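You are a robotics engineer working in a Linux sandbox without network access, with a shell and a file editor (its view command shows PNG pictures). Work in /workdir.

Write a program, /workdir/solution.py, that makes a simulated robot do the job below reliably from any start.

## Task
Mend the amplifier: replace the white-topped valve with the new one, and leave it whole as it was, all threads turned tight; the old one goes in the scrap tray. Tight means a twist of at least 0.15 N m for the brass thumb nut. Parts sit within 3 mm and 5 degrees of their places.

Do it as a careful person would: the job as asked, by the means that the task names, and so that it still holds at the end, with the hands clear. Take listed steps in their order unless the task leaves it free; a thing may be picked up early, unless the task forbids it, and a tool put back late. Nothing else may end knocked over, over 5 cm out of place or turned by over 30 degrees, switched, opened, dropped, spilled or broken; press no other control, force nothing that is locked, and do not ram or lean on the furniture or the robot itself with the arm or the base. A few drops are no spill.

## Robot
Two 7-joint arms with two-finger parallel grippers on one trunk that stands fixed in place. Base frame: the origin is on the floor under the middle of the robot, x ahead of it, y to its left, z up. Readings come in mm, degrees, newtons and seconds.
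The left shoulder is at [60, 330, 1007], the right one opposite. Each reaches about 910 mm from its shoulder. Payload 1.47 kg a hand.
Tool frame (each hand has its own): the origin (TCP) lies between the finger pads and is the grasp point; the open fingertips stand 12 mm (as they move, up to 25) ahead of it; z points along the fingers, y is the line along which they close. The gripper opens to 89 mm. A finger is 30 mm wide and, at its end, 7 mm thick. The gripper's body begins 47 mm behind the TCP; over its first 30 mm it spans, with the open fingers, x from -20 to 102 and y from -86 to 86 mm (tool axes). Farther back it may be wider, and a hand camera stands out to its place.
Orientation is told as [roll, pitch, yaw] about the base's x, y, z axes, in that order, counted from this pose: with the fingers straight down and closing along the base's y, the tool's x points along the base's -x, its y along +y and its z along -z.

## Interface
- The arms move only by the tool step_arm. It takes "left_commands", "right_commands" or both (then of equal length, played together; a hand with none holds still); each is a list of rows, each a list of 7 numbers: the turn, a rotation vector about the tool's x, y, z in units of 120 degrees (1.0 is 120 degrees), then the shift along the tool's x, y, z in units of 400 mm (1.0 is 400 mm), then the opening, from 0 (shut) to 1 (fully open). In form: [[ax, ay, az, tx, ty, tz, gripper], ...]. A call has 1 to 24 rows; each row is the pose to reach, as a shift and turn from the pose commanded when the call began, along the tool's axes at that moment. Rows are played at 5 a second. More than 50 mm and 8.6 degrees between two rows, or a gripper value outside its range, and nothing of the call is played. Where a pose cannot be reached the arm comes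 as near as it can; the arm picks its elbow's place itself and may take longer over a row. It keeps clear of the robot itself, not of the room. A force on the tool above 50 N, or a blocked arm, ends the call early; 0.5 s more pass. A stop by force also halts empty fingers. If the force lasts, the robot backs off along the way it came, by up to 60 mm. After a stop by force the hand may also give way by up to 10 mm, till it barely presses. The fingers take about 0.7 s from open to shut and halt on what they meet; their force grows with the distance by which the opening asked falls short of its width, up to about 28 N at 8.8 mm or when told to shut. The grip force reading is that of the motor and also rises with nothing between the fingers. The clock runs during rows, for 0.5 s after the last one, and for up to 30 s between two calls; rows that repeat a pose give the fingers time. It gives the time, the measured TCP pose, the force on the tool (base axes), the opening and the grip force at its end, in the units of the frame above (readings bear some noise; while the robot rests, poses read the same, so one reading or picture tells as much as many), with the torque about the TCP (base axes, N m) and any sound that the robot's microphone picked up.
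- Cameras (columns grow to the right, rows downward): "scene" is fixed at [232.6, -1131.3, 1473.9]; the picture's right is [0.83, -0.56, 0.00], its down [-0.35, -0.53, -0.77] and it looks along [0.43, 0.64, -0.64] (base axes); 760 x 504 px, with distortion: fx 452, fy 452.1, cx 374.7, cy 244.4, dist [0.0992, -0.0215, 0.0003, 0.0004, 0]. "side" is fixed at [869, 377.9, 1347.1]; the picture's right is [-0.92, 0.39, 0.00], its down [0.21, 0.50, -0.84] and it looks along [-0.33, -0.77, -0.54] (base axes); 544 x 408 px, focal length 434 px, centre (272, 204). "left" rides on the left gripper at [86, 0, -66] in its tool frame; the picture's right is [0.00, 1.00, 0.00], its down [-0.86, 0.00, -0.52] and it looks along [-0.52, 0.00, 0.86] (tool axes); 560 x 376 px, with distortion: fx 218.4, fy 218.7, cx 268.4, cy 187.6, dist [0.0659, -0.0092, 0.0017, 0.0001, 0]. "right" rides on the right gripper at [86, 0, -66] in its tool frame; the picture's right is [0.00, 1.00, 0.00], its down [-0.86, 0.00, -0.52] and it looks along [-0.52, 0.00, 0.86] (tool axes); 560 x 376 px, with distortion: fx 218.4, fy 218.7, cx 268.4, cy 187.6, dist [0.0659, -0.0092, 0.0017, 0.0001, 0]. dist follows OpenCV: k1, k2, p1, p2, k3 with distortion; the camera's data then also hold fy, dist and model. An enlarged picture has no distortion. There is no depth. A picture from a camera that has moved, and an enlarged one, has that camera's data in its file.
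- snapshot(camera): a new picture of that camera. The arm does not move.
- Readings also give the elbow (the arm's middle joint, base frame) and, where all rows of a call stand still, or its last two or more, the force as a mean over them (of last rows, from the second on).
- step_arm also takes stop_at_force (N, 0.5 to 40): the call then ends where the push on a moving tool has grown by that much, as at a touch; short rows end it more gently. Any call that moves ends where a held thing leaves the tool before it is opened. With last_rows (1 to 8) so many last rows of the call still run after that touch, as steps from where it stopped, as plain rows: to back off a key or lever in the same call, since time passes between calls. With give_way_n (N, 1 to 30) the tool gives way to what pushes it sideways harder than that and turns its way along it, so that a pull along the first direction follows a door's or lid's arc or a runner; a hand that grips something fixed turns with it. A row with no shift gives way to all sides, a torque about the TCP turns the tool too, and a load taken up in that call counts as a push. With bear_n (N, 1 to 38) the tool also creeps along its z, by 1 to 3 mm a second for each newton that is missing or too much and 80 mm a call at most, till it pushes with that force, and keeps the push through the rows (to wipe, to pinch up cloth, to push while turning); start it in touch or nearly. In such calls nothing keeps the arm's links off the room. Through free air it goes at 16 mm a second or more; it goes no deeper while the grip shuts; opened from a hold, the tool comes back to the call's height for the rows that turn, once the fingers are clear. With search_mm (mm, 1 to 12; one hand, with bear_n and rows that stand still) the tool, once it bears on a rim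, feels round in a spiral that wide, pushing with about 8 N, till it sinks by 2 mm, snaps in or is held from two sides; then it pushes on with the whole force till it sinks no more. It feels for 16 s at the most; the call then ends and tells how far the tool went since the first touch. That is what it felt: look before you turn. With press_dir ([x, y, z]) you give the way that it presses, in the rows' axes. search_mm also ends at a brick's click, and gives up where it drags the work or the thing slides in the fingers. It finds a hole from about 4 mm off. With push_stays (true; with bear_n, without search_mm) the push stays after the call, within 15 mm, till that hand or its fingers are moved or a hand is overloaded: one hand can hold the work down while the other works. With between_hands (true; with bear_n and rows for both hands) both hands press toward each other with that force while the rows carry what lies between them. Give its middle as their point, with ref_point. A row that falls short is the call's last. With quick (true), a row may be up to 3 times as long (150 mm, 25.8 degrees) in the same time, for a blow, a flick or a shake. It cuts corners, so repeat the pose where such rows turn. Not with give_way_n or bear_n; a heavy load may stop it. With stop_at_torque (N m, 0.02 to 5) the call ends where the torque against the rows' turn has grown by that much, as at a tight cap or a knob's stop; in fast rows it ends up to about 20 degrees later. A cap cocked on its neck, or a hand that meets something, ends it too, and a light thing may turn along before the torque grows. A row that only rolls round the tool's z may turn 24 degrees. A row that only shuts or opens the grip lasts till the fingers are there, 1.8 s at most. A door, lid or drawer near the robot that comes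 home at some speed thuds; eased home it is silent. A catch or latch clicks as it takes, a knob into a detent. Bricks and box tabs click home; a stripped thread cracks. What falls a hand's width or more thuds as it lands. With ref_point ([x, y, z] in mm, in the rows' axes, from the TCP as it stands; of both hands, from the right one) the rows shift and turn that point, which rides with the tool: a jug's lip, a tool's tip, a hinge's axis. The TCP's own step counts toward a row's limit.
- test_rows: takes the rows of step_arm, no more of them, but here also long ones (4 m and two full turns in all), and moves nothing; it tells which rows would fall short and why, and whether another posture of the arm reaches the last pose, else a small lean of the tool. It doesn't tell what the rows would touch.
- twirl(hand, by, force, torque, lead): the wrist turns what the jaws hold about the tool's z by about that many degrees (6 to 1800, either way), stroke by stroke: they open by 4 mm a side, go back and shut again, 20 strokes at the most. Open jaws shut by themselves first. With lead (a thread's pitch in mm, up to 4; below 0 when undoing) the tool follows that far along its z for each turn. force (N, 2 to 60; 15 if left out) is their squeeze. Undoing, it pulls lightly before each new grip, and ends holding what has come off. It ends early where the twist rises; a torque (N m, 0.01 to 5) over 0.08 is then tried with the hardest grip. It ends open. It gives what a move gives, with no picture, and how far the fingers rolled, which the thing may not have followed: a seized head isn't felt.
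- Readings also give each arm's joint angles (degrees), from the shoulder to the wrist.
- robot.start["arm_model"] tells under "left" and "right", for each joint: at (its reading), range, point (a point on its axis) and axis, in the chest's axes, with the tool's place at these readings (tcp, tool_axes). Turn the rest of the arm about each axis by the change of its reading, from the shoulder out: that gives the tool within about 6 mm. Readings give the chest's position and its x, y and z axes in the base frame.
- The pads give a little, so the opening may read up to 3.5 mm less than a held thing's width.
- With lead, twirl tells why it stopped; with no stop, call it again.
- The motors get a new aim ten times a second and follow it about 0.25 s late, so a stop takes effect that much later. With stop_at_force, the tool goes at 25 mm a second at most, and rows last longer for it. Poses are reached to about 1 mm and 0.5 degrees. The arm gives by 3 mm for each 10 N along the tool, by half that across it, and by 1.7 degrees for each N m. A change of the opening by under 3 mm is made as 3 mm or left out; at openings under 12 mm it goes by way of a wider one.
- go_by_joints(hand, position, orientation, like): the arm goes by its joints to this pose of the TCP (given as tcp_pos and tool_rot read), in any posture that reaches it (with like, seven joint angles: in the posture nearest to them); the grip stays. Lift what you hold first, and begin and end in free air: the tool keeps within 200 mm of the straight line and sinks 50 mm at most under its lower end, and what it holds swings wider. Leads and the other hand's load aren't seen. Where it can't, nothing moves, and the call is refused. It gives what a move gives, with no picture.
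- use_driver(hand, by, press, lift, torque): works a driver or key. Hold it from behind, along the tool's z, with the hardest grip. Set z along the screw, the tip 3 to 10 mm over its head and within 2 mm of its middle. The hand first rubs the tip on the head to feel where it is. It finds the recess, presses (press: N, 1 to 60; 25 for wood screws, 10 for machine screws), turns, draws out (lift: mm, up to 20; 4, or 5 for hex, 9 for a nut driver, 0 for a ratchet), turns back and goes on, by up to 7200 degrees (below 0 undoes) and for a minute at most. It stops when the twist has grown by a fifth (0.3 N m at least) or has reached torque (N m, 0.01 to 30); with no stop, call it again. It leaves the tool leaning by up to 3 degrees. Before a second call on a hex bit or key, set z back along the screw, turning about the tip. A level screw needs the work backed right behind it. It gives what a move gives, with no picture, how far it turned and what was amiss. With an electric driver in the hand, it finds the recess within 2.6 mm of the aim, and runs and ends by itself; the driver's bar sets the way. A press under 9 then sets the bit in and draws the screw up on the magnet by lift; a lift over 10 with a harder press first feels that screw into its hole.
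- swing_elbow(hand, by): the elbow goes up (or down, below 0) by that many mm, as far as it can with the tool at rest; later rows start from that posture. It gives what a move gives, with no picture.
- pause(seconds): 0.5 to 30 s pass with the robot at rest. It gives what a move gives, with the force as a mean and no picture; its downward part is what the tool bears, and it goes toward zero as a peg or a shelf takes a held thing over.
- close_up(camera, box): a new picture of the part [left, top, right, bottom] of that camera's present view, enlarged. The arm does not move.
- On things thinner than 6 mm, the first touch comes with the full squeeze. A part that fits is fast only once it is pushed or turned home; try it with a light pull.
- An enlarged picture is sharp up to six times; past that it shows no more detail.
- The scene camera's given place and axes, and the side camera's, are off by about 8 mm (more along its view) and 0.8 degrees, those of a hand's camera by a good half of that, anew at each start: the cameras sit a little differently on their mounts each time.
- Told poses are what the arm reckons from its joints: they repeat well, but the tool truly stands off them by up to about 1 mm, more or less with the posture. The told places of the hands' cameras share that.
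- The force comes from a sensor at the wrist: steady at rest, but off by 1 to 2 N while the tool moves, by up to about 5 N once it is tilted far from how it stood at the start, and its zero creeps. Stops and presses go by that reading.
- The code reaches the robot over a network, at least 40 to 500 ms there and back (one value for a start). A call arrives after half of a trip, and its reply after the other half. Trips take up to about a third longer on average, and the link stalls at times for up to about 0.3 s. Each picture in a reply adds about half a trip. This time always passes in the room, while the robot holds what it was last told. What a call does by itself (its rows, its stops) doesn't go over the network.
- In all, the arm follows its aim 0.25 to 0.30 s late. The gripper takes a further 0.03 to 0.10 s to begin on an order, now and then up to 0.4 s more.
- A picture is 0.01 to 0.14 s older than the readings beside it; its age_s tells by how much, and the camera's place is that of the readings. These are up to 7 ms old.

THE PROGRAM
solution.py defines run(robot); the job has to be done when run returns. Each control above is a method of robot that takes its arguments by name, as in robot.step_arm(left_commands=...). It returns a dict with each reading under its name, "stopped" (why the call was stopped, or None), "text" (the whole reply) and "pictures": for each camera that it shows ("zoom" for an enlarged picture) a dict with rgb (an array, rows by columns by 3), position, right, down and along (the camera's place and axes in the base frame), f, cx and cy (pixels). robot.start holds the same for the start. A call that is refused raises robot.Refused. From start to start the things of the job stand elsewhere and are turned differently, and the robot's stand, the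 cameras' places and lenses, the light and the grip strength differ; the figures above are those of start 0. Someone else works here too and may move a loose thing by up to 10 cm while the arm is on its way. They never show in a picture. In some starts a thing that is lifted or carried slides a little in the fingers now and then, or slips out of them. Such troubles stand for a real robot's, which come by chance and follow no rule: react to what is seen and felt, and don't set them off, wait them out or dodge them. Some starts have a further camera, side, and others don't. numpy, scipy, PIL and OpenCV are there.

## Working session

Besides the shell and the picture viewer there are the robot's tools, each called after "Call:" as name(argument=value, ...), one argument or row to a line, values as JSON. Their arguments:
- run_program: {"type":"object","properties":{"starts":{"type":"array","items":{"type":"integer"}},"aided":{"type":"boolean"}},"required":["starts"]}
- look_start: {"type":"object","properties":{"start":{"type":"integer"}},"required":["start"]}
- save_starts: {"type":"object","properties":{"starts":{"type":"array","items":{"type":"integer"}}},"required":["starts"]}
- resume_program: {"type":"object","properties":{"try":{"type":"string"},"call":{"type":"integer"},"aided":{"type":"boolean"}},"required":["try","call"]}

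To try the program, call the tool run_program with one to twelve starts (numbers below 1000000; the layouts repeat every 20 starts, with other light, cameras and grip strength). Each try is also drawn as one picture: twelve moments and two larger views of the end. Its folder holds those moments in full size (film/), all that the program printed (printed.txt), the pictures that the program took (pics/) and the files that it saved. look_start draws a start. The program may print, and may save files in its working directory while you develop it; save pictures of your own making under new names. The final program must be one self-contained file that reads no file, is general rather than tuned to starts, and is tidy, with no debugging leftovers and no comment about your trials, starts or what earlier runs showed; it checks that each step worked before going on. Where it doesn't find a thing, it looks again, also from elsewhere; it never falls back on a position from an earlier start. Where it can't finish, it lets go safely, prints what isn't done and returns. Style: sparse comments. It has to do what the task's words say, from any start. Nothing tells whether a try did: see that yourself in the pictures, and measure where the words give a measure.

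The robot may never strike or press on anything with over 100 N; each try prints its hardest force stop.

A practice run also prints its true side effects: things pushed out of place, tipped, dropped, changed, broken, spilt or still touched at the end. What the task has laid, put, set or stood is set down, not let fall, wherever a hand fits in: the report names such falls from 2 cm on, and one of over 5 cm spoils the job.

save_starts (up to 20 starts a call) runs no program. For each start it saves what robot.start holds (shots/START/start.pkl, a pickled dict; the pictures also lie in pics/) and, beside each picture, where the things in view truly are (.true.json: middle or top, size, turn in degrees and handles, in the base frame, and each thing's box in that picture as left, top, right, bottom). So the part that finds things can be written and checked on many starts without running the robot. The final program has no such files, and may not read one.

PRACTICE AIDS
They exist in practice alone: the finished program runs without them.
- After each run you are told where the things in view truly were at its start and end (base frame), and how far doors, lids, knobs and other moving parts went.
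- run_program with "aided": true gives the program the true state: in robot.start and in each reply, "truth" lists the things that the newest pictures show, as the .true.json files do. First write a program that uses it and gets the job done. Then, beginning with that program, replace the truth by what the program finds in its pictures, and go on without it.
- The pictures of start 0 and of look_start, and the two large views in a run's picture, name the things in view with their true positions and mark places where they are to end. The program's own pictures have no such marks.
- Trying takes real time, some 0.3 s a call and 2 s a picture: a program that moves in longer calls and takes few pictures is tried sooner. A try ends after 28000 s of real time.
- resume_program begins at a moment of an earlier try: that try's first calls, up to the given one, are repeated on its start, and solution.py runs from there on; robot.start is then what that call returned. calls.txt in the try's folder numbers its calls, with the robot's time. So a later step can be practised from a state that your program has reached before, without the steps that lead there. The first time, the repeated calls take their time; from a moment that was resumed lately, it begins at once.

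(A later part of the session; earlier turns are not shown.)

```bash
cd /workdir && cat src/50_hand.py
```

```text
# ---------------------------------------------------------------- moving a hand

HOVER = 45


class Hand:
    def __init__(self, robot, name, obstacles):
        self.robot, self.name, self.obstacles = robot, name, obstacles
        self.chain = Chain(robot.start["arm_model"][name], np.array(robot.start["chest position"]))
        self.camera, self.calibrated, self.offsets = CAMERA, False, []
        self.held = None
        self.read(robot.start)
        self.aim, self.jaws = self.pose, JAWS

    @property
    def load(self):
        return placed(self.held.offset, self.held.balls) if self.held else NOTHING

    @property
    def holds(self):
        return abs(self.opening - self.held.width) < 5

    def check_hold(self):
        if self.held and not self.holds:
            raise Setback(f"the {self.held.name} slipped out of the fingers")

    def above(self, goal):
        return pos(self.pose @ self.held.offset)[2] - pos(goal)[2]

    def read(self, reply):
        def reading(key):
            return np.array(reply[f"{self.name}_{key}"], float)

        self.pose = shift(reading("tcp_pos"))
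        self.pose[:3, :3] = Rotation.from_euler("xyz", reading("tool_rot"), degrees=True).as_matrix() @ DOWN[:3, :3]
        self.force, self.torque = reading("contact_force"), reading("wrist_torque")
        self.opening, self.joints = float(reading("opening")), reading("joint angles")
        self.stopped, self.text = reply.get("stopped") or "", reply.get("text") or ""

    def play(self, poses, jaws=None, **options):
        """Runs through absolute poses; tells whether the rows ran to their end."""
        jaws = np.broadcast_to(self.jaws if jaws is None else jaws, len(poses))
        for first in range(0, len(poses), 24):
            rows, last = [], np.zeros(3)
            for T, width in zip(poses[first:first + 24], jaws[first:]):
                step = inv(self.aim) @ T
                v = rotvec(step)
                last = min(v, v - 360 * unit(v), key=lambda w: np.linalg.norm(w - last))
                rows.append([float(x) for x in (*last / 120, *pos(step) / 400, width / JAWS)])
            self.read(self.robot.step_arm(**{f"{self.name}_commands": rows}, **options))
            self.jaws = width
            self.aim = self.pose if self.stopped or "bear_n" in options else T
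            if self.stopped:
                return False
        return True

    def line(self, goal, step=45, jaws=None, **options):
        count = int(max(gap(self.aim, goal) / step, swing(self.aim, goal) / 8)) + 1
        return self.play(between(self.aim, goal, np.minimum(np.arange(1, count + 2) / count, 1)), jaws, **options)

    def glide(self, goal, step=45, **options):
        """A straight move that begins in free air, and so can make up for a drifted aim."""
        self.true_aim()
        return self.line(goal, step, **options)

    def true_aim(self):
        drift = inv(self.aim) @ self.pose
        move, spin = pos(drift), rotvec(drift)
        self.aim = self.aim @ shift(move * (abs(move) > .7)) @ turn(spin * (abs(spin) > .35))

    def set_jaws(self, width):
        self.play([self.aim] * 2, width)

    def press(self, force, rows, move=(0, 0, 0), **options):
        """Bears straight down, at rest or along a level move; gives how far the hand sank."""
        before, poses = pos(self.pose)[2], shift(np.outer(np.linspace(0, 1, rows), move)) @ self.aim
        self.play(poses, bear_n=force, press_dir=(-self.aim[2, :3]).tolist(), **options)
        return before - pos(self.pose)[2]

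    def snapshot(self):
        reply = self.robot.snapshot(camera=self.name)
        return View(reply["pictures"][self.name], self)

    def lens(self):
        """What the camera would take in from here."""
        lens = View(self.robot.start["pictures"][self.name])
        lens.told, lens.blockers = self.pose @ self.camera, placed(self.pose, self.load)
        lens.hide_fingers(self.pose, self.opening)
        return lens

    def close_up(self, points):
        """An enlarged picture of these points."""
        lens = self.lens()
        uv = np.clip(lens.pixels(points), 0, lens.size)
        half = max(np.ptp(uv[:, 0]) / 2, np.ptp(uv[:, 1]) * .75, 47) * np.array([1, 2 / 3])
        half = np.minimum(half, lens.size / 2)
        middle = np.clip((uv.min(0) + uv.max(0)) / 2, half, lens.size - half)
        reply = self.robot.close_up(camera=self.name, box=[int(round(x)) for x in (*middle - half, *middle + half)])
        return View(reply["pictures"]["zoom"], self)

    def room(self, T, q, opening, prisms, load=NOTHING):
        """Clearance of hand, arm and load from things, and from the bench."""
        balls = np.concatenate([placed(T, np.vstack([hand_balls(opening), load])), self.chain.place(q)[1]], -2)
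        return clearance(balls, prisms), headroom(balls)

    def rate(self, T, opening, prisms, margin=.5, load=NOTHING):
        """What stacked poses cost; infinite where they are out of reach or come too near to something."""
        q, cost = self.chain.solve(T)
        fine = np.isfinite(cost)
        if fine.any():
            room, height = self.room(T[fine], q[fine], opening, prisms, load)
            cost[fine] += np.where(np.minimum(room, height) > margin, 4 * np.exp(-room / 8), np.inf)
        return cost

    def access(self, T, opening, prisms):
        """The same for poses that must also be reached from behind and from above."""
        cost = self.rate(T, opening, prisms)
        for hover in (back(T, HOVER), up(HOVER) @ T):
            fine = np.isfinite(cost)
            if fine.any():
                cost[fine] += self.rate(hover[fine], opening, prisms, 1.5) / 4
        return cost

    def vantages(self, point, distance, tilt, bearing, prisms):
        """Poses that show a point from about this distance, tilt and bearing, the best first."""
        bearings, tilts, rolls, extra = grid(bearing + circle(20), np.arange(0, 71, 10), circle(20), [0, 25, 70, 120])
        rays = shift(point) @ about(Z, bearings) @ about(Y, tilts) @ about(Z, rolls)
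        T = rays @ up(distance + extra) @ DOWN @ inv(CAMERA @ about(X, 18 if self.held else 0))
        sight = placed(rays, np.array([[0, 0, z, 4] for z in range(15, 150, 15)]))
        screens = [prism for prism in prisms if beside(*point[:2], prism) > 8]
        cost = (slant(T @ DOWN) / 30 + slant(inv(about(Z, bearing) @ about(Y, tilt)) @ rays) / 12 + extra / 20
                + 4 * (clearance(sight, screens) < 0))
        for batch in np.array_split(np.argsort(cost), 3):
            total = cost[batch] + self.rate(T[batch], self.opening, prisms, 26, self.load)
            yield from T[batch][np.argsort(total)[:min(np.isfinite(total).sum(), 6)]]

    def face(self, point, distance, tilt=0, bearing=0):
        poses = self.vantages(point, distance, tilt, bearing, self.obstacles(self))
        return any(self.travel(T, insist=False) for T in poses)

    def overlook(self, hover, points):
        """Goes to a pose beside the hover from which neither fingers nor load hide the points."""
        offsets = lattice([-70, -35, 0, 35, 70], [-70, -35, 0, 35, 70], [0, 15, 45])
        T = shift(offsets) @ hover
        seen = self.lens().sees(apply(self.pose @ inv(T), points)).mean(-1)
        cost = self.rate(T, self.opening, self.obstacles(self), 12, self.load) / 4 - 8 * np.minimum(seen, .85)
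        cost += np.linalg.norm(offsets, axis=1) / 50
        self.travel(T[cost.argmin()] if cost.min() < np.inf else hover)

    def park(self):
        self.travel(self.hub(-28, 290))

    def line_is_free(self, A, B, prisms, margin):
        """Whether a straight move keeps the margin; near its ends it may be as tight as they are."""
        T = between(A, B, np.linspace(0, 1, int(max(gap(A, B) / 16, swing(A, B) / 8, 9))))
        q, cost = self.chain.solve(T)
        if not np.isfinite(cost[1:]).all() or abs(np.diff(q[1:], axis=0)).max() > 25:
            return False
        room = np.minimum(*self.room(T, q, self.opening, prisms, self.load))
        tight = [room[end] - .5 + .1 * np.linalg.norm(pos(T - T[end])[:, :2], axis=1) for end in (0, -1)]
        return (room >= np.minimum(np.minimum(*tight), margin)).all()

    def stages(self, T, prisms):
        """Poses in free air that a straight move joins to T, with their joint angles and costs."""
        found = []
        for height in (0, 35, 70, 110, 160, 220):
            offsets = np.vstack([[0, 0, height], ring(70, height, np.arange(0, 360, 45)),
                                 unit((self.chain.shoulder - pos(T)) * [1, 1, 0]) * 150 + height * Z])
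            S = shift(offsets) @ T
            q, cost = self.chain.solve(S)
            room = np.minimum(*self.room(S, q, self.opening, prisms, self.load))
            cost = np.where(room > 28, cost * 5 + np.hypot(*offsets[:, :2].T) + height, np.inf)
            free = (i for i in np.argsort(cost) if cost[i] < np.inf and self.line_is_free(T, S[i], prisms, 6))
            found += [(S[i], q[i], cost[i]) for i in itertools.islice(free, 3)]
        return found

    def hub(self, inward, radius):
        shoulder = self.chain.shoulder
        return shift(shoulder) @ about(Z, -np.sign(shoulder[1]) * inward) @ flat(radius, 0, 150, 180) @ DOWN

    def hubs(self):
        """Roomy poses in front of the robot, as stages."""
        T = self.hub(*grid([-15, 10, 35, 60], [290, 420]))
        return [hub for hub in zip(T, *self.chain.solve(T)) if hub[2] < np.inf]

    def travel(self, goal, insist=True):
        """Goes to a pose in free air, clear of all that is known; tells whether there was a way."""
        if gap(self.pose, goal) < 1.5 and swing(self.pose, goal) < 1:
            return True
        prisms = self.obstacles(self)
        if not (self.arch(goal, prisms) or self.detour(goal, prisms)):
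            if insist:
                raise Setback(f"there is no free way for the {self.name} hand")
            return False
        if not self.stopped and (gap(self.pose, goal) > 1.5 or swing(self.pose, goal) > 1):
            self.glide(goal)
        self.check_hold()
        if self.stopped or gap(self.pose, goal) > 4:
            raise Setback(f"the {self.name} hand did not get where it was sent")
        return True

    def arch(self, goal, prisms):
        """Goes straight, or else up, across and down, if the goal is near enough for that."""
        start = self.pose
        farthest, widest = (480, 170) if self.held else (260, 60)
        if gap(start, goal) > farthest or swing(start, goal) > widest or abs(self.joints[2]) > 20:
            return False
        tops = max(pos(start)[2], pos(goal)[2]) + np.array([0, 20, 45, 80])
        for way in [[]] + [[up(top - pos(T)[2]) @ T for T in (start, goal)] for top in tops]:
            legs = [(A, B) for A, B in zip([start] + way, way + [goal]) if gap(A, B) + swing(A, B) > 1]
            if all(self.line_is_free(A, B, prisms, 12) for A, B in legs):
                for _, B in legs:
                    if not self.glide(B):
                        break
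                return True
        return False

    def link(self, starts, ends, prisms):
        """The cheapest pair of stages between which the joints can move freely."""
        for start, end in sorted(itertools.product(starts, ends), key=lambda pair: pair[0][2] + pair[1][2]):
            path = np.linspace(start[1], end[1], 25)
            room, height = self.room(self.chain.place(path)[0], path, self.opening, prisms, self.load)
            if room.min() > 25 and height.min() > max(min(height[0], height[-1], 80) - 10, 25):
                return start, end
        return None

    def detour(self, goal, prisms):
        """Goes by the joints from a free pose near here to one near the goal, checked from the true posture."""
        ends = self.stages(goal, prisms)
        for _ in range(6):
            q, cost = self.chain.solve(self.pose[None])
            drift = self.joints - q[0] if cost[0] < np.inf else 0
            starts = [(T, self.joints if gap(T, self.pose) < 1 else q + drift, cost)
                      for T, q, cost in self.stages(self.pose, prisms)] or [(self.pose, self.joints, 0)]
            direct = self.link(starts, ends, prisms)
            pair = direct or self.link(starts, [hub for hub in self.hubs() if self.link([hub], ends, prisms)], prisms)
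            if not pair:
                return False
            if gap(pair[0][0], self.pose) > 1:
                self.glide(pair[0][0])
            else:
                self.by_joints(*pair[1][:2])
                if direct:
                    return True
            if self.stopped:
                return True
        return False

    def by_joints(self, goal, q, splits=3):
        """The robot picks a way of its own for a move that sags or bulges much, so such moves go in parts."""
        path = pos(self.chain.place(np.linspace(self.joints, q, 21))[0])
        bulge = np.linalg.norm(path - np.linspace(path[0], path[-1], 21), axis=1).max()
        if not splits or bulge < 85 and path[[0, -1], 2].min() - path[:, 2].min() < 20:
            angles = Rotation.from_matrix((goal @ DOWN)[:3, :3]).as_euler("xyz", degrees=True)
            try:
                self.read(self.robot.go_by_joints(hand=self.name, position=pos(goal).tolist(),
                                                  orientation=angles.tolist(), like=q.tolist()))
                self.aim = self.pose if self.stopped else goal
                return
            except self.robot.Refused:
                if not splits:
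                    raise
        halfway = (self.joints + q) / 2
        self.by_joints(self.chain.place(halfway)[0], halfway, splits - 1)
        if not self.stopped:
            self.by_joints(goal, q, splits - 1)
```

```bash
cd /workdir && cat src/60_workshop.py
```

```text
# ---------------------------------------------------------------- finding, taking and setting down

Route = collections.namedtuple("Route", "cost hand place grip goal")
NO_ROUTE = Route(np.inf, None, None, None, None)
AWKWARD = 14
PLAN = np.meshgrid(np.arange(-200, 1200, 10.), np.arange(-1200, 1200, 10.), indexing="ij")
LOOKOUTS = (300, 20, 180, 220), (330, 30, 70, 280), (350, 30, -70, 400), (420, 10, 0, 900)


class Workshop:
    def __init__(self, robot):
        self.robot, self.working, self.blocked, self.reserved = robot, None, [], []
        self.hands = [Hand(robot, name, self.obstacles) for name in ("left", "right")]
        self.amp, self.leaflet = Amplifier("amplifier"), Leaflet("leaflet")
        self.tray, self.holder, self.bar = Tray("scrap tray"), Holder("valve holder"), Bar("bar")
        self.nuts = [Nut("first nut"), Nut("second nut")]
        self.old, self.kept, self.new = Valve("old valve", white=True), Valve("sound valve"), Valve("new valve")
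        self.socket = Socket("socket")
        self.things = [self.amp, self.leaflet, self.tray, self.holder, self.socket, self.bar, *self.nuts,
                       self.old, self.kept, self.new]
        owners = {hand.name: hand for hand in self.hands}
        self.views = [View(picture, owners.get(camera)) for camera, picture in robot.start["pictures"].items()]
        self.fixed = [camera for camera in robot.start["pictures"] if camera not in owners]

    def standing(self, but=None):
        return [thing for thing in self.things if thing is not but and thing.offset is not None and not thing.in_hand]

    def obstacles(self, hand=None, but=None):
        prisms = [prism for thing in self.standing(but) for prism in thing.prisms()]
        return prisms + [(*pos(other.pose)[:2], 0, 0, 0, 115, 2000) for other in self.hands if hand not in (None, other)]

    def switch(self, hand):
        if hand is not self.working:
            self.hands[hand is self.hands[0]].park()
            self.working = hand
        return hand

    def use(self, hand):
        """Readies a hand for exact work."""
        if not self.switch(hand).calibrated and not self.calibrate(hand):
            raise Setback("the amplifier is no longer in its place")
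        return hand

    def observer(self, point):
        """The hand that holds something, or else the one that is best placed to look at a point."""
        return min(self.hands, key=lambda h: (not h.held, np.linalg.norm(point - h.chain.shoulder) - 130 * h.calibrated))

    def calibrate(self, hand):
        """Finds the amplifier from four sides, and with it how the hand's camera sits; tells whether it could."""
        amp, views = self.amp, []
        if not self.switch(hand).held:
            hand.set_jaws(JAWS)
        point = apply(amp.pose, [[0, 0, 110]])[0]
        for side in (-120, -40, 40, 120):
            if hand.face(point, 230, 25, azimuth(point - hand.chain.shoulder) + side):
                views.append(hand.snapshot())
        if len(views) < 3:
            raise Setback(f"the {hand.name} hand gets no view of the amplifier")
        for reach, angle, step in ((50, 18, 5), (125, 36, 6)):
            shifts, turns = lattice(span(reach, step), span(reach, step), [0]), about(Z, span(angle, step / 2.5))
            rough = best(scan(views, amp.outline, amp.pose, shifts, turns, step + 1), amp.pose)[0]
            T = self.bundle(hand, views, rough)
            if T is not None:
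                if not amp.sure or gap(T, amp.pose) > 3:
                    amp.put(T)
                hand.calibrated = amp.sure = True
                self.views += views
                return True
        amp.sure = False
        return False

    def bundle(self, hand, views, rough):
        """Fits the amplifier's pose to all views at once, and the mount of a camera that is not yet known."""
        def place(p):
            hand.camera = known @ shift(p[:3]) @ turn(p[3:6])
            return rough @ flat(p[6], p[7], 0, p[8])

        outline, known, traces = self.amp.outline, hand.camera, []
        for view in views:
            T = best(locate(view, outline, up(z) @ rough, (12, 12, 0, 0, 0, 4)) for z in span(16, 8))[0]
            T = refine(view, outline, T, (5, 5, 8, 0, 0, 2), (3, 2, 1.2))[0]
            traces.append(Trace(view, outline, T))
            traces[-1].match(T, 1)
        p, spread = np.zeros(9), np.r_[np.array([3, 3, 8, .4, .4, .4]) / (1000 if hand.calibrated else 1), 20, 20, 5]
        for noise in (8, 4, 2, 1, .4):
            p = solve_pose(traces, place, p, spread, noise)
        for reach in (1.5, 1):
            traces = [Trace(view, outline, place(p)) for view in views]
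            for trace in traces:
                trace.match(place(p), reach)
            p = solve_pose(traces, place, p, spread, .4)
        T = place(p)
        if sorted(trace.support(T) for trace in traces)[-3] > self.amp.least_support:
            return T
        hand.camera = known
        return None

    def confirm(self, thing, view, reach=7):
        pose, support = thing.fit(view, reach)
        twins = [other for other in self.standing(thing) if type(other) is type(thing) and other.sure]
        thing.sure = support > thing.least_support and all(gap(other.pose, pose) > 14 for other in twins)
        if thing.sure:
            thing.put(pose, thing.parent)
        return thing.sure

    def inspect(self, hand, thing, reach=7):
        return self.confirm(thing, hand.close_up(thing.extent(reach + 8)), reach)

    def screened(self, hand, thing):
        """Whether the amplifier's parts hide a loose thing from a hand's camera."""
        sight = np.linspace(pos(thing.pose) + 8 * Z, pos(hand.pose @ hand.camera), 20)
        return thing.parent is None and (sight[:, 2] < ground(*sight[:, :2].T, self.amp.prisms())).any()

    def need(self, *things):
        for thing in things:
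            if not thing.sure:
                self.find(thing)

    def find(self, thing):
        """Looks for a thing where it last sat, then on the bench, then for its having toppled."""
        if thing is self.amp and self.calibrate(self.observer(pos(thing.pose))):
            return
        parent, offset = (thing.parent, thing.offset) if thing.parent else thing.perch or (None, None)
        if parent and not self.recognise(parent):
            self.find(parent)
        if parent and self.perched(thing, thing.seated(parent.pose @ offset), parent) or self.search(thing):
            return
        if not (parent and self.perched(thing, thing.toppled(parent.pose @ offset))):
            raise Setback(f"the {thing.name} was not found")

    def glances(self, point, distance, tilt, extent, subject):
        """Enlarged views of a point from two sides, in which the other things are masked."""
        hand = self.use(self.observer(point))
        for side, more in ((180, 0), (60, 12)):
            if hand.face(point, distance, tilt + more, side + azimuth(point - hand.chain.shoulder)):
                yield self.masked(hand.close_up(extent), subject)

    def masked(self, view, subject):
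        view.blockers = np.vstack([view.blockers] + [placed(other.pose, other.balls) for other in self.standing(subject)
                                                     if other.sure and other is not subject.parent])
        return view

    def recognise(self, thing, reach=7):
        """Whether a thing is within reach of where it is thought to be."""
        for view in self.glances(pos(thing.pose), thing.viewing, thing.obliquity, thing.extent(reach + 16), thing):
            if reach > 7:
                thing.put(thing.fit(view, reach)[0], thing.parent)
            if self.confirm(thing, view, 7 if reach == 7 else 3):
                return True
        return False

    def perched(self, thing, guesses, parent=None):
        if not guesses:
            return False
        poses = np.array([pose for pose, _ in guesses])
        extent = apply(poses @ inv(thing.pose), thing.extent(22)).reshape(-1, 3)
        for view in self.glances(pos(poses).mean(0), thing.viewing + 20, 25, extent, thing):
            pose, support = best(locate(view, thing.outline, pose, spread) for pose, spread in guesses)
            if support > thing.least_support:
                thing.put(pose, parent)
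                thing.sure, thing.propped = True, parent is None
                return True
        return False

    def lookouts(self, point):
        """Views of the bench round a point, from ever farther off, each with the radius that it is good for."""
        for distance, tilt, side, radius in LOOKOUTS:
            hand = self.switch(self.observer(point))
            if hand.face(point, distance, tilt, side + azimuth(point - hand.chain.shoulder)):
                self.views.append(hand.snapshot())
                yield self.views[-1], radius
        for camera in self.fixed:
            yield View(self.robot.snapshot(camera=camera)["pictures"][camera]), 900

    def search(self, thing):
        if not thing.patches or thing is self.amp and self.working.held:
            return False
        before, last = copy.copy(thing), flat(*pos(thing.pose)[:2], BENCH)
        views, avoid, props, refuted = [], [], [], []
        for other in self.standing(thing):
            if other.sure and other.parent is not thing:
                (avoid if thing.shuns(other) else props).extend(other.prisms())
        for view, radius in self.lookouts(pos(last)):
            views.append(view if thing is self.amp else self.masked(view, thing))
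            for group, barred in ((views[-1:], []), (views, refuted)):
                spots = seek(group, thing.patches, thing.turns, around(pos(last), radius), 3 if radius < 300 else 5,
                             avoid + barred, props if isinstance(thing, Nut) else ())
                spot, score = thing.likeliest(spots, views[-1])
                if score > .3:
                    thing.lose(spot)
                    thing.propped = thing is self.new and gap(spot, self.holder.pose) < 95
                    if self.calibrate(self.observer(pos(spot))) if thing is self.amp else self.recognise(thing, 14):
                        return True
                    vars(thing).update(vars(before))
                    refuted.append((*pos(spot)[:2], 0, 0, 0, 30, 2000))
        return False

    def bench_map(self):
        """How far each place of the floor plan lies inside the bench's edge, and from all that is not bare bench."""
        bare = (overhead(self.views, "bench", *PLAN, BENCH) > .45).astype(np.uint8)
        broad = cv2.morphologyEx(bare, cv2.MORPH_OPEN, np.ones((4, 4)))
        covered = np.uint8(beside(*PLAN, self.amp.prisms()[0]) < 60)
        labels = cv2.connectedComponents(broad | covered)[1]
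        outline = cv2.convexHull(cv2.findNonZero(broad * (labels == labels[covered > 0][0])))
        top = cv2.fillConvexPoly(np.zeros_like(bare), outline, 1)
        return [10 * cv2.distanceTransform(mask, cv2.DIST_L2, 5) for mask in (top, bare)]

    def reaches(self, x, y):
        return np.array([np.hypot(x - hand.chain.shoulder[0], y - hand.chain.shoulder[1]) for hand in self.hands])

    def footing(self, thing, poses):
        """What it costs to leave a thing in these poses: bare bench in easy reach, far from the edge and others, is best."""
        balls = placed(poses, thing.balls) * [1, 1, 0, 1]
        cells = (balls[..., 1::-1] - [PLAN[1].min(), PLAN[0].min()]) / 10
        edge, blank = ((sample(distances, cells) - balls[..., 3]).min(-1) for distances in self.bench_map())
        doubtful = [] if self.amp.sure else [self.amp.box(0, 0, 86, 151, 70, 0)]
        room = clearance(balls, self.obstacles(but=thing) + self.blocked + doubtful + self.reserved * isinstance(thing, Nut))
        cost = gap(poses, thing.pose) / 100 + (np.maximum(self.reaches(*pos(poses).T[:2]).min(0).T - 640, 0) / 60) ** 2
        cost += np.where((edge > 25) & (blank > 12) & (room > 22), 0, np.inf)
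        for distance, wanted in ((edge, 120), (room, 70), (clearance(balls, self.holder.prisms()), 90)):
            cost += 9 * (1 - np.minimum(distance / wanted, 1)) ** 2
        return cost

    def spots(self, thing, count=14):
        """The best free places on the bench for each hand, and what each costs."""
        x, y = (values[::2, ::2] for values in PLAN)
        reaches = self.reaches(x, y)
        near = (reaches.min(0) < 780) & (self.bench_map()[1][::2, ::2] > 25)
        T = flat(x[near][:, None], y[near][:, None], BENCH, thing.headings)
        cost, chosen = self.footing(thing, T @ thing.resting), np.zeros(len(T), bool)
        for reach in reaches[:, near]:
            rank = cost.min(1) + np.maximum(reach - 700, 0) / 12
            for _ in range(count):
                i = rank.argmin()
                chosen[i], rank[gap(T[:, 0], T[i, 0]) < 35] = True, np.inf
        fine = chosen[:, None] & np.isfinite(cost)
        if not fine.any():
            if not thing.in_hand:
                list(self.lookouts(pos(thing.pose) * [1, 1, 0] + BENCH * Z))
            raise Setback(f"there is no room on the bench for the {thing.name}")
        return T[fine], cost[fine]

    def storage(self, thing):
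        """The best route to a free place on the bench."""
        return self.route(thing, *thing.layings(*self.spots(thing)))

    def reserve(self, thing):
        """Keeps nuts off the place where a thing would best be stored."""
        stored, goal = copy.copy(thing), self.storage(thing).goal
        stored.put(thing.pose if goal is None else goal)
        self.reserved = stored.prisms()

    def routes(self, thing, places, goals, costs=0, grips=None, hands=None):
        """For each of the places, the cheapest way to take a thing there and bring it to one of the goals."""
        prisms, found = self.obstacles(but=thing), [NO_ROUTE] * len(places)
        poses, extra = grips or thing.grips(places[0])
        moves = swing(places[:, None], goals) / 120 + costs
        for hand in hands or self.hands:
            take = hand.access(places[:, None] @ poses, thing.gape, prisms) + extra
            take += (hand is not self.working) + 2 * (not hand.calibrated)
            usable = np.flatnonzero(np.isfinite(take).any(0))
            if len(usable):
                give = hand.access(goals[:, None] @ poses[usable], thing.gape, prisms)
                for i, place in enumerate(places):
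                    total = take[i, usable] + give + moves[i, :, None]
                    g, k = np.unravel_index(total.argmin(), total.shape)
                    if total[g, k] < found[i].cost:
                        found[i] = Route(total[g, k], hand, place, poses[usable[k]], goals[g])
        return found

    def route(self, thing, goals, costs=0, grips=None, hands=None):
        places, hand = thing.places(), thing.parent
        if not thing.in_hand:
            return min(self.routes(thing, places, goals, costs, grips, hands), key=lambda route: route.cost)
        poses = inv(places) @ hand.pose
        total = hand.access(goals @ poses[:, None], thing.gape, self.obstacles()) + swing(places[:, None], goals) / 120 + costs
        i, g = np.unravel_index(total.argmin(), total.shape)
        return Route(total[i, g], hand, places[i], poses[i], goals[g]) if total[i, g] < np.inf else NO_ROUTE

    def take(self, thing, route):
        """Looks from just behind the grip, then takes hold."""
        hand = route.hand
        self.use(hand)
        thing.put(route.place, thing.parent)
        hand.travel(back(thing.pose @ route.grip, HOVER))
        hand.set_jaws(thing.gape)
        if not (self.inspect(hand, thing) or self.screened(hand, thing)):
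            raise Setback(f"the {thing.name} is no longer in its place")
        if thing.parent is self.amp and thing.home is not None:
            thing.home[:2, 3] = thing.offset[:2, 3]
        T = thing.pose @ route.grip
        if hand.rate(T[None], thing.gape, self.obstacles(but=thing))[0] == np.inf:
            raise Setback(f"the {thing.name} needs another grip")
        if not (hand.glide(back(T, HOVER - 5)) and hand.glide(T, stop_at_force=6)):
            thing.sure = False
            raise Setback(f"the fingers met something beside the {thing.name}")
        hand.set_jaws(0)
        thing.sure = abs(hand.opening - thing.width) <= 3.5
        if not thing.sure:
            hand.set_jaws(thing.gape)
            raise Setback(f"the fingers missed the {thing.name}")

    def lift(self, hand, thing, height=HOVER):
        start, parent = hand.aim, thing.parent
        thing.perch = parent and (parent, thing.offset)
        thing.put(thing.pose, hand)
        hand.held, thing.offset[1, 3] = thing, 0
        if not hand.line(up(height) @ start, step=15, stop_at_force=22) and hand.holds:
            hand.line(start, step=5, stop_at_force=6)
            self.let_go(hand, thing.pose, parent)
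            thing.sure = False
            raise Setback(f"the {thing.name} is stuck")
        hand.check_hold()

    def pick(self, thing, route):
        if thing.in_hand:
            thing.put(route.place, route.hand)
        else:
            self.take(thing, route)
            self.lift(route.hand, thing)
        return route.hand, route.goal

    def fetch(self, thing, goals, costs=0, grips=None, hands=None):
        """Gets a thing into a grip that suits one of the goals, if need be by way of another place."""
        for _ in range(4):
            self.need(thing)
            route = self.route(thing, goals, costs, grips, hands)
            if route.cost - np.min(costs) > AWKWARD and self.relay(thing, route, goals, costs, grips, hands):
                continue
            if route.hand:
                return self.pick(thing, route)
            if self.storage(thing).hand or not self.drag(thing):
                break
        raise Setback(f"no hand can bring the {thing.name} where it belongs")

    def relay(self, thing, direct, *task):
        """Sets a thing down where it can be taken better, or on the way to such a place."""
        spots, costs = self.spots(thing, 9)
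        for _ in range(2):
            onward = np.array([route.cost for route in self.routes(thing, spots @ thing.resting, *task)])
            fine = onward < direct.cost - 4
            if not fine.any():
                break
            task = thing.layings(spots[fine], costs[fine] + onward[fine])
            route = self.route(thing, *task)
            if route.hand:
                self.lay(*self.pick(thing, route))
                return True
        return False

    def drags(self, thing):
        """Level moves that would bring a thing to a more open place, the best first, each with its cost."""
        balls = placed(thing.pose, thing.balls)
        walls = [prism for prism in self.obstacles(but=thing) if prism[6] > BENCH + headroom(balls) + 9]
        moves = ring(np.array([[30], [55], [80]]), 0, yaw_of(self.amp.pose) + circle(15)).reshape(-1, 3)
        swept = placed(shift(np.multiply.outer([.1, .3, .5, .7, 1], moves)) @ thing.pose, thing.balls)
        room = clearance(swept, walls)
        if headroom(balls) < 3:
            costs = self.footing(thing, shift(moves) @ thing.pose)
        else:
            overhang = beside(swept[-1, ..., 0], swept[-1, ..., 1], self.amp.box(0, 0, 74, 139, 0, 0)).max(-1)
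            costs = np.where(overhang > 0, np.inf, -room[-1] / 2)
        costs[room.min(0) < min(clearance(balls, walls), 5) - 1] = np.inf
        return [(moves[i], costs[i]) for i in np.argsort(costs)[:12] if costs[i] < np.inf]

    def drag(self, thing):
        """Draws a thing that no grip fits to a more open place, under the shut fingertips; tells whether it could."""
        lean, tip, aside = np.array([(lean, 0, 14) for lean in (8, 22, 36, 50)]
                                    + list(itertools.product([0], [-25, 25], [-9, 0, 9]))).T
        spins = about(Z, yaw_of(self.amp.pose) + circle(15))[:, None] @ about(X, tip) @ grip(lean, 0, 0, 0, aside)
        T = shift(apply(thing.pose, thing.crest) + thing.girth * Z)[:, None, None] @ spins
        extra = np.hypot(lean, 2 * tip) / 15 + abs(thing.crest[:, 1:]).sum(1)[:, None, None] / 20
        prisms, options = self.obstacles(but=thing), []
        for hand, (move, cost) in itertools.product(self.hands, [] if thing.parent else self.drags(thing)):
            cost = cost + extra + hand.access(shift(np.outer([0, .3, .6, 1], move))[:, None, None, None] @ T, 0, prisms).mean(0)
            options.append(((hand, T.reshape(-1, 4, 4)[cost.argmin()], move), -cost.min()))
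        choice, merit = best(options)
        if not choice or merit == -np.inf:
            return False
        hand, T, move = choice
        self.use(hand)
        hand.travel(up(HOVER) @ T)
        hand.set_jaws(0)
        thing.sure = False
        if hand.glide(up(12) @ T, step=10, stop_at_force=6) and not hand.line(up(-6) @ T, step=4, stop_at_force=3):
            hand.press(4, 16, move)
            thing.put(shift(move) @ thing.pose)
        hand.glide(up(HOVER) @ hand.pose, step=10)
        self.recognise(thing, 14)
        return True

    def store(self, thing):
        """Sees to it that a thing rests on the bench, the right way up."""
        for _ in range(6):
            self.need(thing)
            if thing.stored:
                return
            route = self.storage(thing)
            if route.hand:
                self.lay(*self.pick(thing, route))
            elif not self.drag(thing):
                break
        raise Setback(f"the {thing.name} could not be laid on the bench")

    def carry(self, hand, goal, height=HOVER):
        hand.travel(up(height) @ goal @ inv(hand.held.offset))

    def aim_at(self, hand, target, goal):
        """Carries over a goal, corrected by a fresh look at the thing it belongs to."""
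        place = inv(target.pose) @ goal
        hand.held.perch = target, inv(target.pose) @ hand.held.settled(goal) if target is self.tray else place
        hand.overlook(up(HOVER) @ goal @ inv(hand.held.offset), target.extent(0))
        if not (self.inspect(hand, target) or self.recognise(target)):
            self.find(target)
            raise Moved(f"the {target.name} was not in its place")
        self.carry(hand, target.pose @ place)
        return target.pose @ place

    def let_go(self, hand, pose, parent=None, thing=None):
        thing, hand.held = thing or hand.held, None
        thing.put(pose, parent)
        thing.perch, thing.propped = parent and (parent, thing.offset), False
        hand.set_jaws(thing.gape)
        hand.glide(back(hand.pose, HOVER), step=15)

    def lay(self, hand, goal, parent=None):
        """Lowers what the hand holds until it touches, and lets go."""
        thing = hand.held
        self.carry(hand, goal)
        T = goal @ inv(thing.offset)
        free = hand.glide(up(16) @ T, step=5, stop_at_force=8) and hand.line(up(-16) @ T, step=4, stop_at_force=3)
        if hand.holds and 9 < hand.above(goal) < 25:
            hand.press(6, 6)
        if free or not hand.holds or hand.above(goal) > 14:
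            self.blocked += thing.prisms()
            raise Setback(f"the {thing.name} did not come down on its place")
        self.let_go(hand, thing.settled(goal), parent)
        self.inspect(hand, thing, 20)

    def touch(self, hand, goal, entry):
        """Lowers what the hand holds until it meets something, at most entry above the goal."""
        T, slide = goal @ inv(hand.held.offset), hand.held.slide
        if hand.glide(up(entry + slide + 6) @ T, step=10, stop_at_force=8) and hand.play([hand.aim]):
            hand.glide(up(-7) @ T, step=4, stop_at_force=4)
        if not hand.stopped or not hand.holds or hand.above(goal) > entry + slide + 4:
            raise Setback(f"the {hand.held.name} did not meet its place")

    def seat(self, hand, goal, entry, search):
        """Lowers what the hand holds into its place, feeling round if it lands on a rim."""
        self.touch(hand, goal, entry)
        if hand.above(goal) > entry / 2:
            hand.press(6, 2, search_mm=search)
            if not hand.holds or hand.above(goal) > entry / 2 + hand.held.slide * ("it sank" in hand.stopped):
                raise Setback(f"the {hand.held.name} did not go into its place")
```

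```bash
cd /workdir && cat src/70_repair.py src/90_main.py
```

```text
# ---------------------------------------------------------------- the repair

PITCH, THREAD = 1.0, 6.3
TIGHT, FIRM = .22, .28
Step = collections.namedtuple("Step", "name action vital", defaults=[True])


class Wrench:
    """A hand that works a nut on its stud, within a range of angles."""

    def __init__(self, hand, nut, stud, grip, low, high):
        self.hand, self.nut, self.stud, self.grip, self.low, self.high = hand, nut, stud, grip, low, high
        self.angle = None

    def place(self, angle, rise=0.):
        return self.stud() @ up(self.nut.height + rise) @ about(Z, angle)

    def twist(self, end, lead=0., jaws=None, **options):
        """Turns to an angle, following a thread of this lead; tells whether it got there."""
        hand, start = self.hand, self.angle
        angles = np.linspace(start, end, int(abs(end - start) / (23 if slant(self.grip @ DOWN) < .01 else 8)) + 2)
        heights = np.clip(self.nut.height + lead * (angles - start) / 360, 0, THREAD)
        ran = hand.play(self.place(angles, heights - self.nut.height) @ self.grip, jaws, **options)
        if not ran:
            middle = (start + end) / 2
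            end = middle + yaw_of(inv(self.place(middle)) @ hand.pose @ inv(self.grip))
        self.angle, self.nut.height = end, np.clip(self.nut.height + lead * (end - start) / 360, 0, THREAD)
        self.nut.put(self.place(0), self.nut.parent)
        return ran

    def regrip(self, angle):
        hand = self.hand
        self.twist(self.angle, jaws=self.nut.gape)
        self.twist(angle)
        if gap(hand.pose, hand.aim) > 1.5:
            hand.glide(hand.aim)
        hand.set_jaws(0)
        if hand.stopped or abs(hand.opening - self.nut.width) > 3.5:
            self.nut.sure = False
            raise Setback(f"the fingers missed the {self.nut.name}")

    def undo(self):
        """Turns until a light pull lifts the nut."""
        hand, self.nut.tight = self.hand, False
        for _ in range(int(3600 / (self.high - self.low)) + 1):
            self.twist(self.high, PITCH)
            if self.nut.height > THREAD - 1:
                before = pos(hand.pose)[2]
                hand.line(up(8) @ hand.aim, step=2, stop_at_force=4)
                if pos(hand.pose)[2] > before + 1.2:
                    return
            self.regrip(self.low)
        raise Setback(f"the {self.nut.name} does not come off")

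    def do_up(self):
        for _ in range(int(3600 / (self.high - self.low)) + 1):
            if not self.twist(self.low, PITCH, stop_at_torque=.2) and self.tighten() > TIGHT:
                self.nut.height, self.nut.tight = 0, True
                return
            self.regrip(self.high)
        raise Setback(f"the {self.nut.name} does not get tight")

    def tighten(self):
        """Turns on in small steps; gives the greatest torque felt."""
        most = self.hand.torque[2]
        for _ in range(12):
            if most > FIRM or self.angle - 3 < self.low:
                break
            self.twist(self.angle - 3)
            most = max(most, self.hand.torque[2])
        return most


class Repair(Workshop):
    upset = False

    def survey(self):
        if self.amp.offset is None:
            avoid = []
            for thing in (self.amp, self.leaflet, self.tray, self.holder):
                thing.put(next(seek(self.views, thing.patches, thing.turns, avoid=avoid))[0])
                avoid += thing.prisms()
            self.leaflet.sure = True
            self.bar.mount(self.amp, flat(40, 0, 150))
            for nut, y in zip(self.nuts, (82, -82)):
                nut.mount(self.amp, flat(40, y, 150))
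        self.need(self.amp)
        sockets = sorted((flat(40, y, 100) for y in (-36, 36)), key=self.whiteness)
        for valve, socket in zip((self.kept, self.old), sockets):
            valve.mount(self.amp, socket)
        self.socket.mount(self.amp, sockets[1])

    def gather(self):
        self.need(self.holder)
        if self.new.offset is None:
            self.new.put(self.holder.pose @ self.new.resting)
        self.need(self.new, self.tray)
        if self.new.parent is not self.holder:
            self.into_holder()
        self.reserve(self.bar)

    def whiteness(self, socket):
        top = apply(self.amp.pose @ socket, ring(3, 48, circle(45)))
        return np.mean([np.log(np.median(sample(view.smooth(.8), view.pixels(top))) + 9) for view in self.views[-4:]])

    def wrench(self, nut):
        """The hand, grip and range of turns with which a nut on its stud is best worked."""
        def stud():
            return self.amp.pose @ nut.home

        prisms, options, spins = self.obstacles(but=nut), [], np.arange(0, 720, 4.)
        for hand in self.hands:
            for pose, extra in zip(*nut.grips_from_above()):
                cost = hand.access(stud() @ about(Z, spins) @ pose, nut.gape, prisms)
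                for fine, run in itertools.groupby(range(len(spins)), lambda i: cost[i] < np.inf):
                    run = list(run)[:80]
                    if fine and len(run) > 8:
                        total = 200 / len(run) + extra + np.mean(cost[run]) + 2 * (not hand.calibrated)
                        options.append((Wrench(hand, nut, stud, pose, spins[run[1]], spins[run[-2]]), -total))
        if not options:
            raise Setback(f"no hand can turn the {nut.name}")
        return best(options)[0]

    def grasp(self, wrench, angle):
        wrench.angle = angle
        self.take(wrench.nut, Route(0, wrench.hand, wrench.place(angle), wrench.grip, None))

    def unscrew(self, nut):
        self.need(nut)
        if nut.parent is self.amp:
            wrench = self.wrench(nut)
            self.grasp(wrench, wrench.low)
            wrench.undo()
            nut.put(wrench.hand.pose @ inv(wrench.grip), self.amp)
            self.lift(wrench.hand, nut, 14)
            nut.height, nut.perch = THREAD, (self.amp, nut.home @ up(THREAD))
        self.store(nut)

    def take_off_bar(self):
        for nut in self.nuts:
            if nut.parent is self.amp:
                self.unscrew(nut)
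        self.store(self.bar)

    def scrap(self):
        self.need(self.tray, self.old)
        if self.old.parent is not self.tray:
            beds, costs = self.tray.beds()
            hand, goal = self.fetch(self.old, *self.old.layings(self.tray.pose @ beds, costs))
            self.lay(hand, self.aim_at(hand, self.tray, goal), self.tray)

    def into_holder(self, goals=None, costs=0):
        goals = self.holder.pose @ flat(0, 0, 59.75, circle(10)) if goals is None else goals
        hand, goal = self.fetch(self.new, goals, costs)
        self.new.keyed = False
        goal = self.aim_at(hand, self.holder, goal)
        self.seat(hand, goal, 13, 6)
        self.let_go(hand, goal, self.holder)

    def read_stripe(self, bearings):
        """Looks at the upright new valve from these sides, and again from where its stripe is, to key it."""
        valve = self.new
        hand = self.use(self.observer(pos(valve.pose)))

        def look(bearing):
            if not hand.face(apply(valve.pose, [[0, 0, -5]])[0], 165, 40, bearing):
                return None
            view = hand.close_up(valve.extent(12))
            if not self.confirm(valve, view):
                raise Setback("the new valve does not stand where it was put")
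            angle = valve.stripe(view)
            if angle is None:
                return None
            valve.put(valve.pose @ about(Z, angle), valve.parent)
            return azimuth(apply(inv(valve.pose), [pos(view.pose)])[0])

        for bearing in bearings:
            obliquity = look(bearing)
            if obliquity is not None:
                if abs(obliquity) > 30:
                    look(yaw_of(valve.pose))
                valve.keyed = True
                return True
        return False

    def key_in_holder(self):
        """Finds the stripe of the new valve; if no view shows it, the valve is turned for the next look."""
        valve = self.new
        outward = azimuth(pos(valve.pose) - self.working.chain.shoulder)
        if not self.read_stripe(outward + np.array([-110, 0, 110, 180, -55, 55])):
            valve.keyed = True
            try:
                self.into_holder(valve.pose @ about(Z, np.arange(90, 271, 15)))
            finally:
                valve.keyed = False
            raise Setback("the stripe on the new valve was not seen")

    def insert(self):
        """Stands the new valve in its holder to find its key, and brings it to the socket from there."""
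        valve, goals = self.new, self.socket.pose[None]
        if not valve.keyed:
            self.need(self.holder)
            if valve.parent is not self.holder:
                self.into_holder()
            self.key_in_holder()
        if valve.parent is self.holder:
            turns = self.holder.pose @ flat(0, 0, 59.75, circle(15))
            onward = np.array([route.cost for route in self.routes(valve, turns, goals)])
            if self.route(valve, goals).cost > onward.min() + 2.5:
                self.into_holder(turns, 3 * onward)
                self.key_in_holder()
        hand, goal = self.fetch(valve, goals)
        goal = self.aim_at(hand, self.socket, goal)
        self.press_home(hand, goal)
        self.let_go(hand, goal, self.socket)
        valve.snapped = True

    def plug_in(self):
        valve = self.new
        self.need(self.socket, valve)
        if not valve.snapped:
            self.insert()
        self.read_stripe(yaw_of(self.socket.pose) + np.array([0, -35, 35]))
        if swing(valve.pose, self.socket.pose) > valve.tolerance:
            valve.snapped, valve.tolerance = False, 5
            raise Setback("the new valve sits askew")

    def press_home(self, hand, goal):
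        """Tries round the goal until the pins give under a light push, then pushes until they snap in."""
        inward = unit((hand.chain.shoulder - pos(goal)) * [1, 1, 0])  # a pushing arm bends outward
        for nudge in np.vstack([[0, 0, 0], ring(2.2, 0, circle(60))]):
            self.touch(hand, shift(nudge) @ goal, 13)
            entered = hand.press(10, 5, inward) > 1.5 or hand.above(goal) < 7.5
            if entered:
                hand.press(30, 10, 2 * inward, give_way_n=2)
            snapped = "snap" in hand.text
            hand.press(1, 5)
            if snapped:
                return
            if entered:
                break
        raise Setback("the new valve did not snap into its socket")

    def refit_bar(self):
        bar = self.bar
        self.need(self.amp, bar)
        if bar.parent is not self.amp:
            self.store(bar)
            hand, goal = self.fetch(bar, (self.amp.pose @ bar.home)[None])
            goal = self.aim_at(hand, self.amp, goal)
            self.seat(hand, goal, 14, 4)
            self.let_go(hand, goal, self.amp)
            if not self.inspect(hand, bar, 3):
                raise Setback("the bar does not lie on its posts")

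    def barred(self, nut):
        """Whether the bar alone keeps the hands from a fallen nut."""
        if not nut.aloft or self.storage(nut).hand:
            return False
        offset, self.bar.offset = self.bar.offset, None
        try:
            return self.storage(nut).hand is not None
        finally:
            self.bar.offset = offset

    def fasten(self, nuts):
        for nut in nuts:
            if not nut.tight:
                self.screw_on(nut)

    def screw_on(self, nut):
        self.need(self.amp, nut)
        if nut.parent is not self.amp:
            if self.barred(nut):
                self.take_off_bar()
            self.store(nut)
            self.refit_bar()
        wrench = self.wrench(nut)
        hand = wrench.hand
        if nut.parent is self.amp:
            self.grasp(wrench, wrench.high)
        else:
            nut.height, wrench.angle = 6, wrench.high
            goal = wrench.place(wrench.high)
            self.fetch(nut, goal[None], 0, (wrench.grip[None], np.zeros(1)), [hand])
            goal = self.aim_at(hand, self.amp, goal)
            self.seat(hand, goal, 5, 3)
            slid, hand.held = hand.above(goal) > 2, None
            nut.put(goal, self.amp)
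            if slid:
                wrench.regrip(wrench.high)
            nut.height -= 1
        wrench.do_up()
        self.let_go(hand, wrench.place(0), self.amp, nut)

    def recover(self):
        """After a setback: notes what has been lost, draws the hand back and puts down what it holds."""
        hand = self.working
        if hand is None:
            return
        hand.aim, thing = hand.pose, hand.held
        if thing and not hand.holds:
            x, y, _ = pos(thing.pose)
            thing.lose(flat(x, y, ground(x, y, self.obstacles()), yaw_of(thing.pose)))
            hand.held = None
        if not hand.held:
            hand.set_jaws(min(max(hand.opening + 12, 34), JAWS))
        goal = up(30) @ hand.pose if hand.held else back(hand.pose, 30)
        if np.isfinite(hand.chain.solve(goal[None])[1][0]):
            hand.glide(goal, step=15, stop_at_force=25)
        hand.check_hold()
        if hand.held:
            self.put_down(thing)
        self.need(self.amp)

    def put_down(self, thing):
        if thing is self.new:
            keyed, thing.keyed = thing.keyed, False
            if keyed or self.storage(thing).hand is None:
                return self.into_holder()
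        self.store(thing)

    def attempt(self, action, tries=7):
        """Tells whether an action got done, recovering after each setback."""
        for _ in range(tries):
            try:
                if self.upset:
                    self.recover()
                self.upset = False
                action()
                return True
            except (Setback, self.robot.Refused) as setback:
                self.upset = self.upset or not isinstance(setback, Moved)
                print(f"Setback: {setback}")
        self.upset = True
        return False

    def steps(self):
        """A nut that has fallen out of reach may wait until the bar and the old valve are out of the way."""
        def for_nuts(name, action):
            return [Step(name.format(nut.name), functools.partial(action, nut), False) for nut in self.nuts]

        return [Step("find the amplifier", self.survey),
                Step("stand the new valve in its holder", self.gather),
                *for_nuts("take off the {}", self.unscrew),
                Step("take off the bar", self.take_off_bar),
                Step("put the old valve in the scrap tray", self.scrap),
                *for_nuts("have the {} at hand", self.store),
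                Step("plug in the new valve", self.plug_in),
                Step("put the bar back", self.refit_bar),
                Step("tighten the second nut", lambda: self.fasten(self.nuts[1:]), False),
                Step("tighten the nuts", lambda: self.fasten(self.nuts)),
                Step("see the old valve in the scrap tray", self.scrap)]

    def clear_off(self):
        if self.working:
            self.working.park()


def run(robot):
    repair = Repair(robot)
    left = repair.steps()
    while left and (repair.attempt(left[0].action) or not left[0].vital):
        left.pop(0)
    undone = [step.name for step in left] + ["move the hands clear"] * (not repair.attempt(repair.clear_off))
    print(f"Not done: {'; '.join(undone)}." if undone else "The amplifier is mended.")
```

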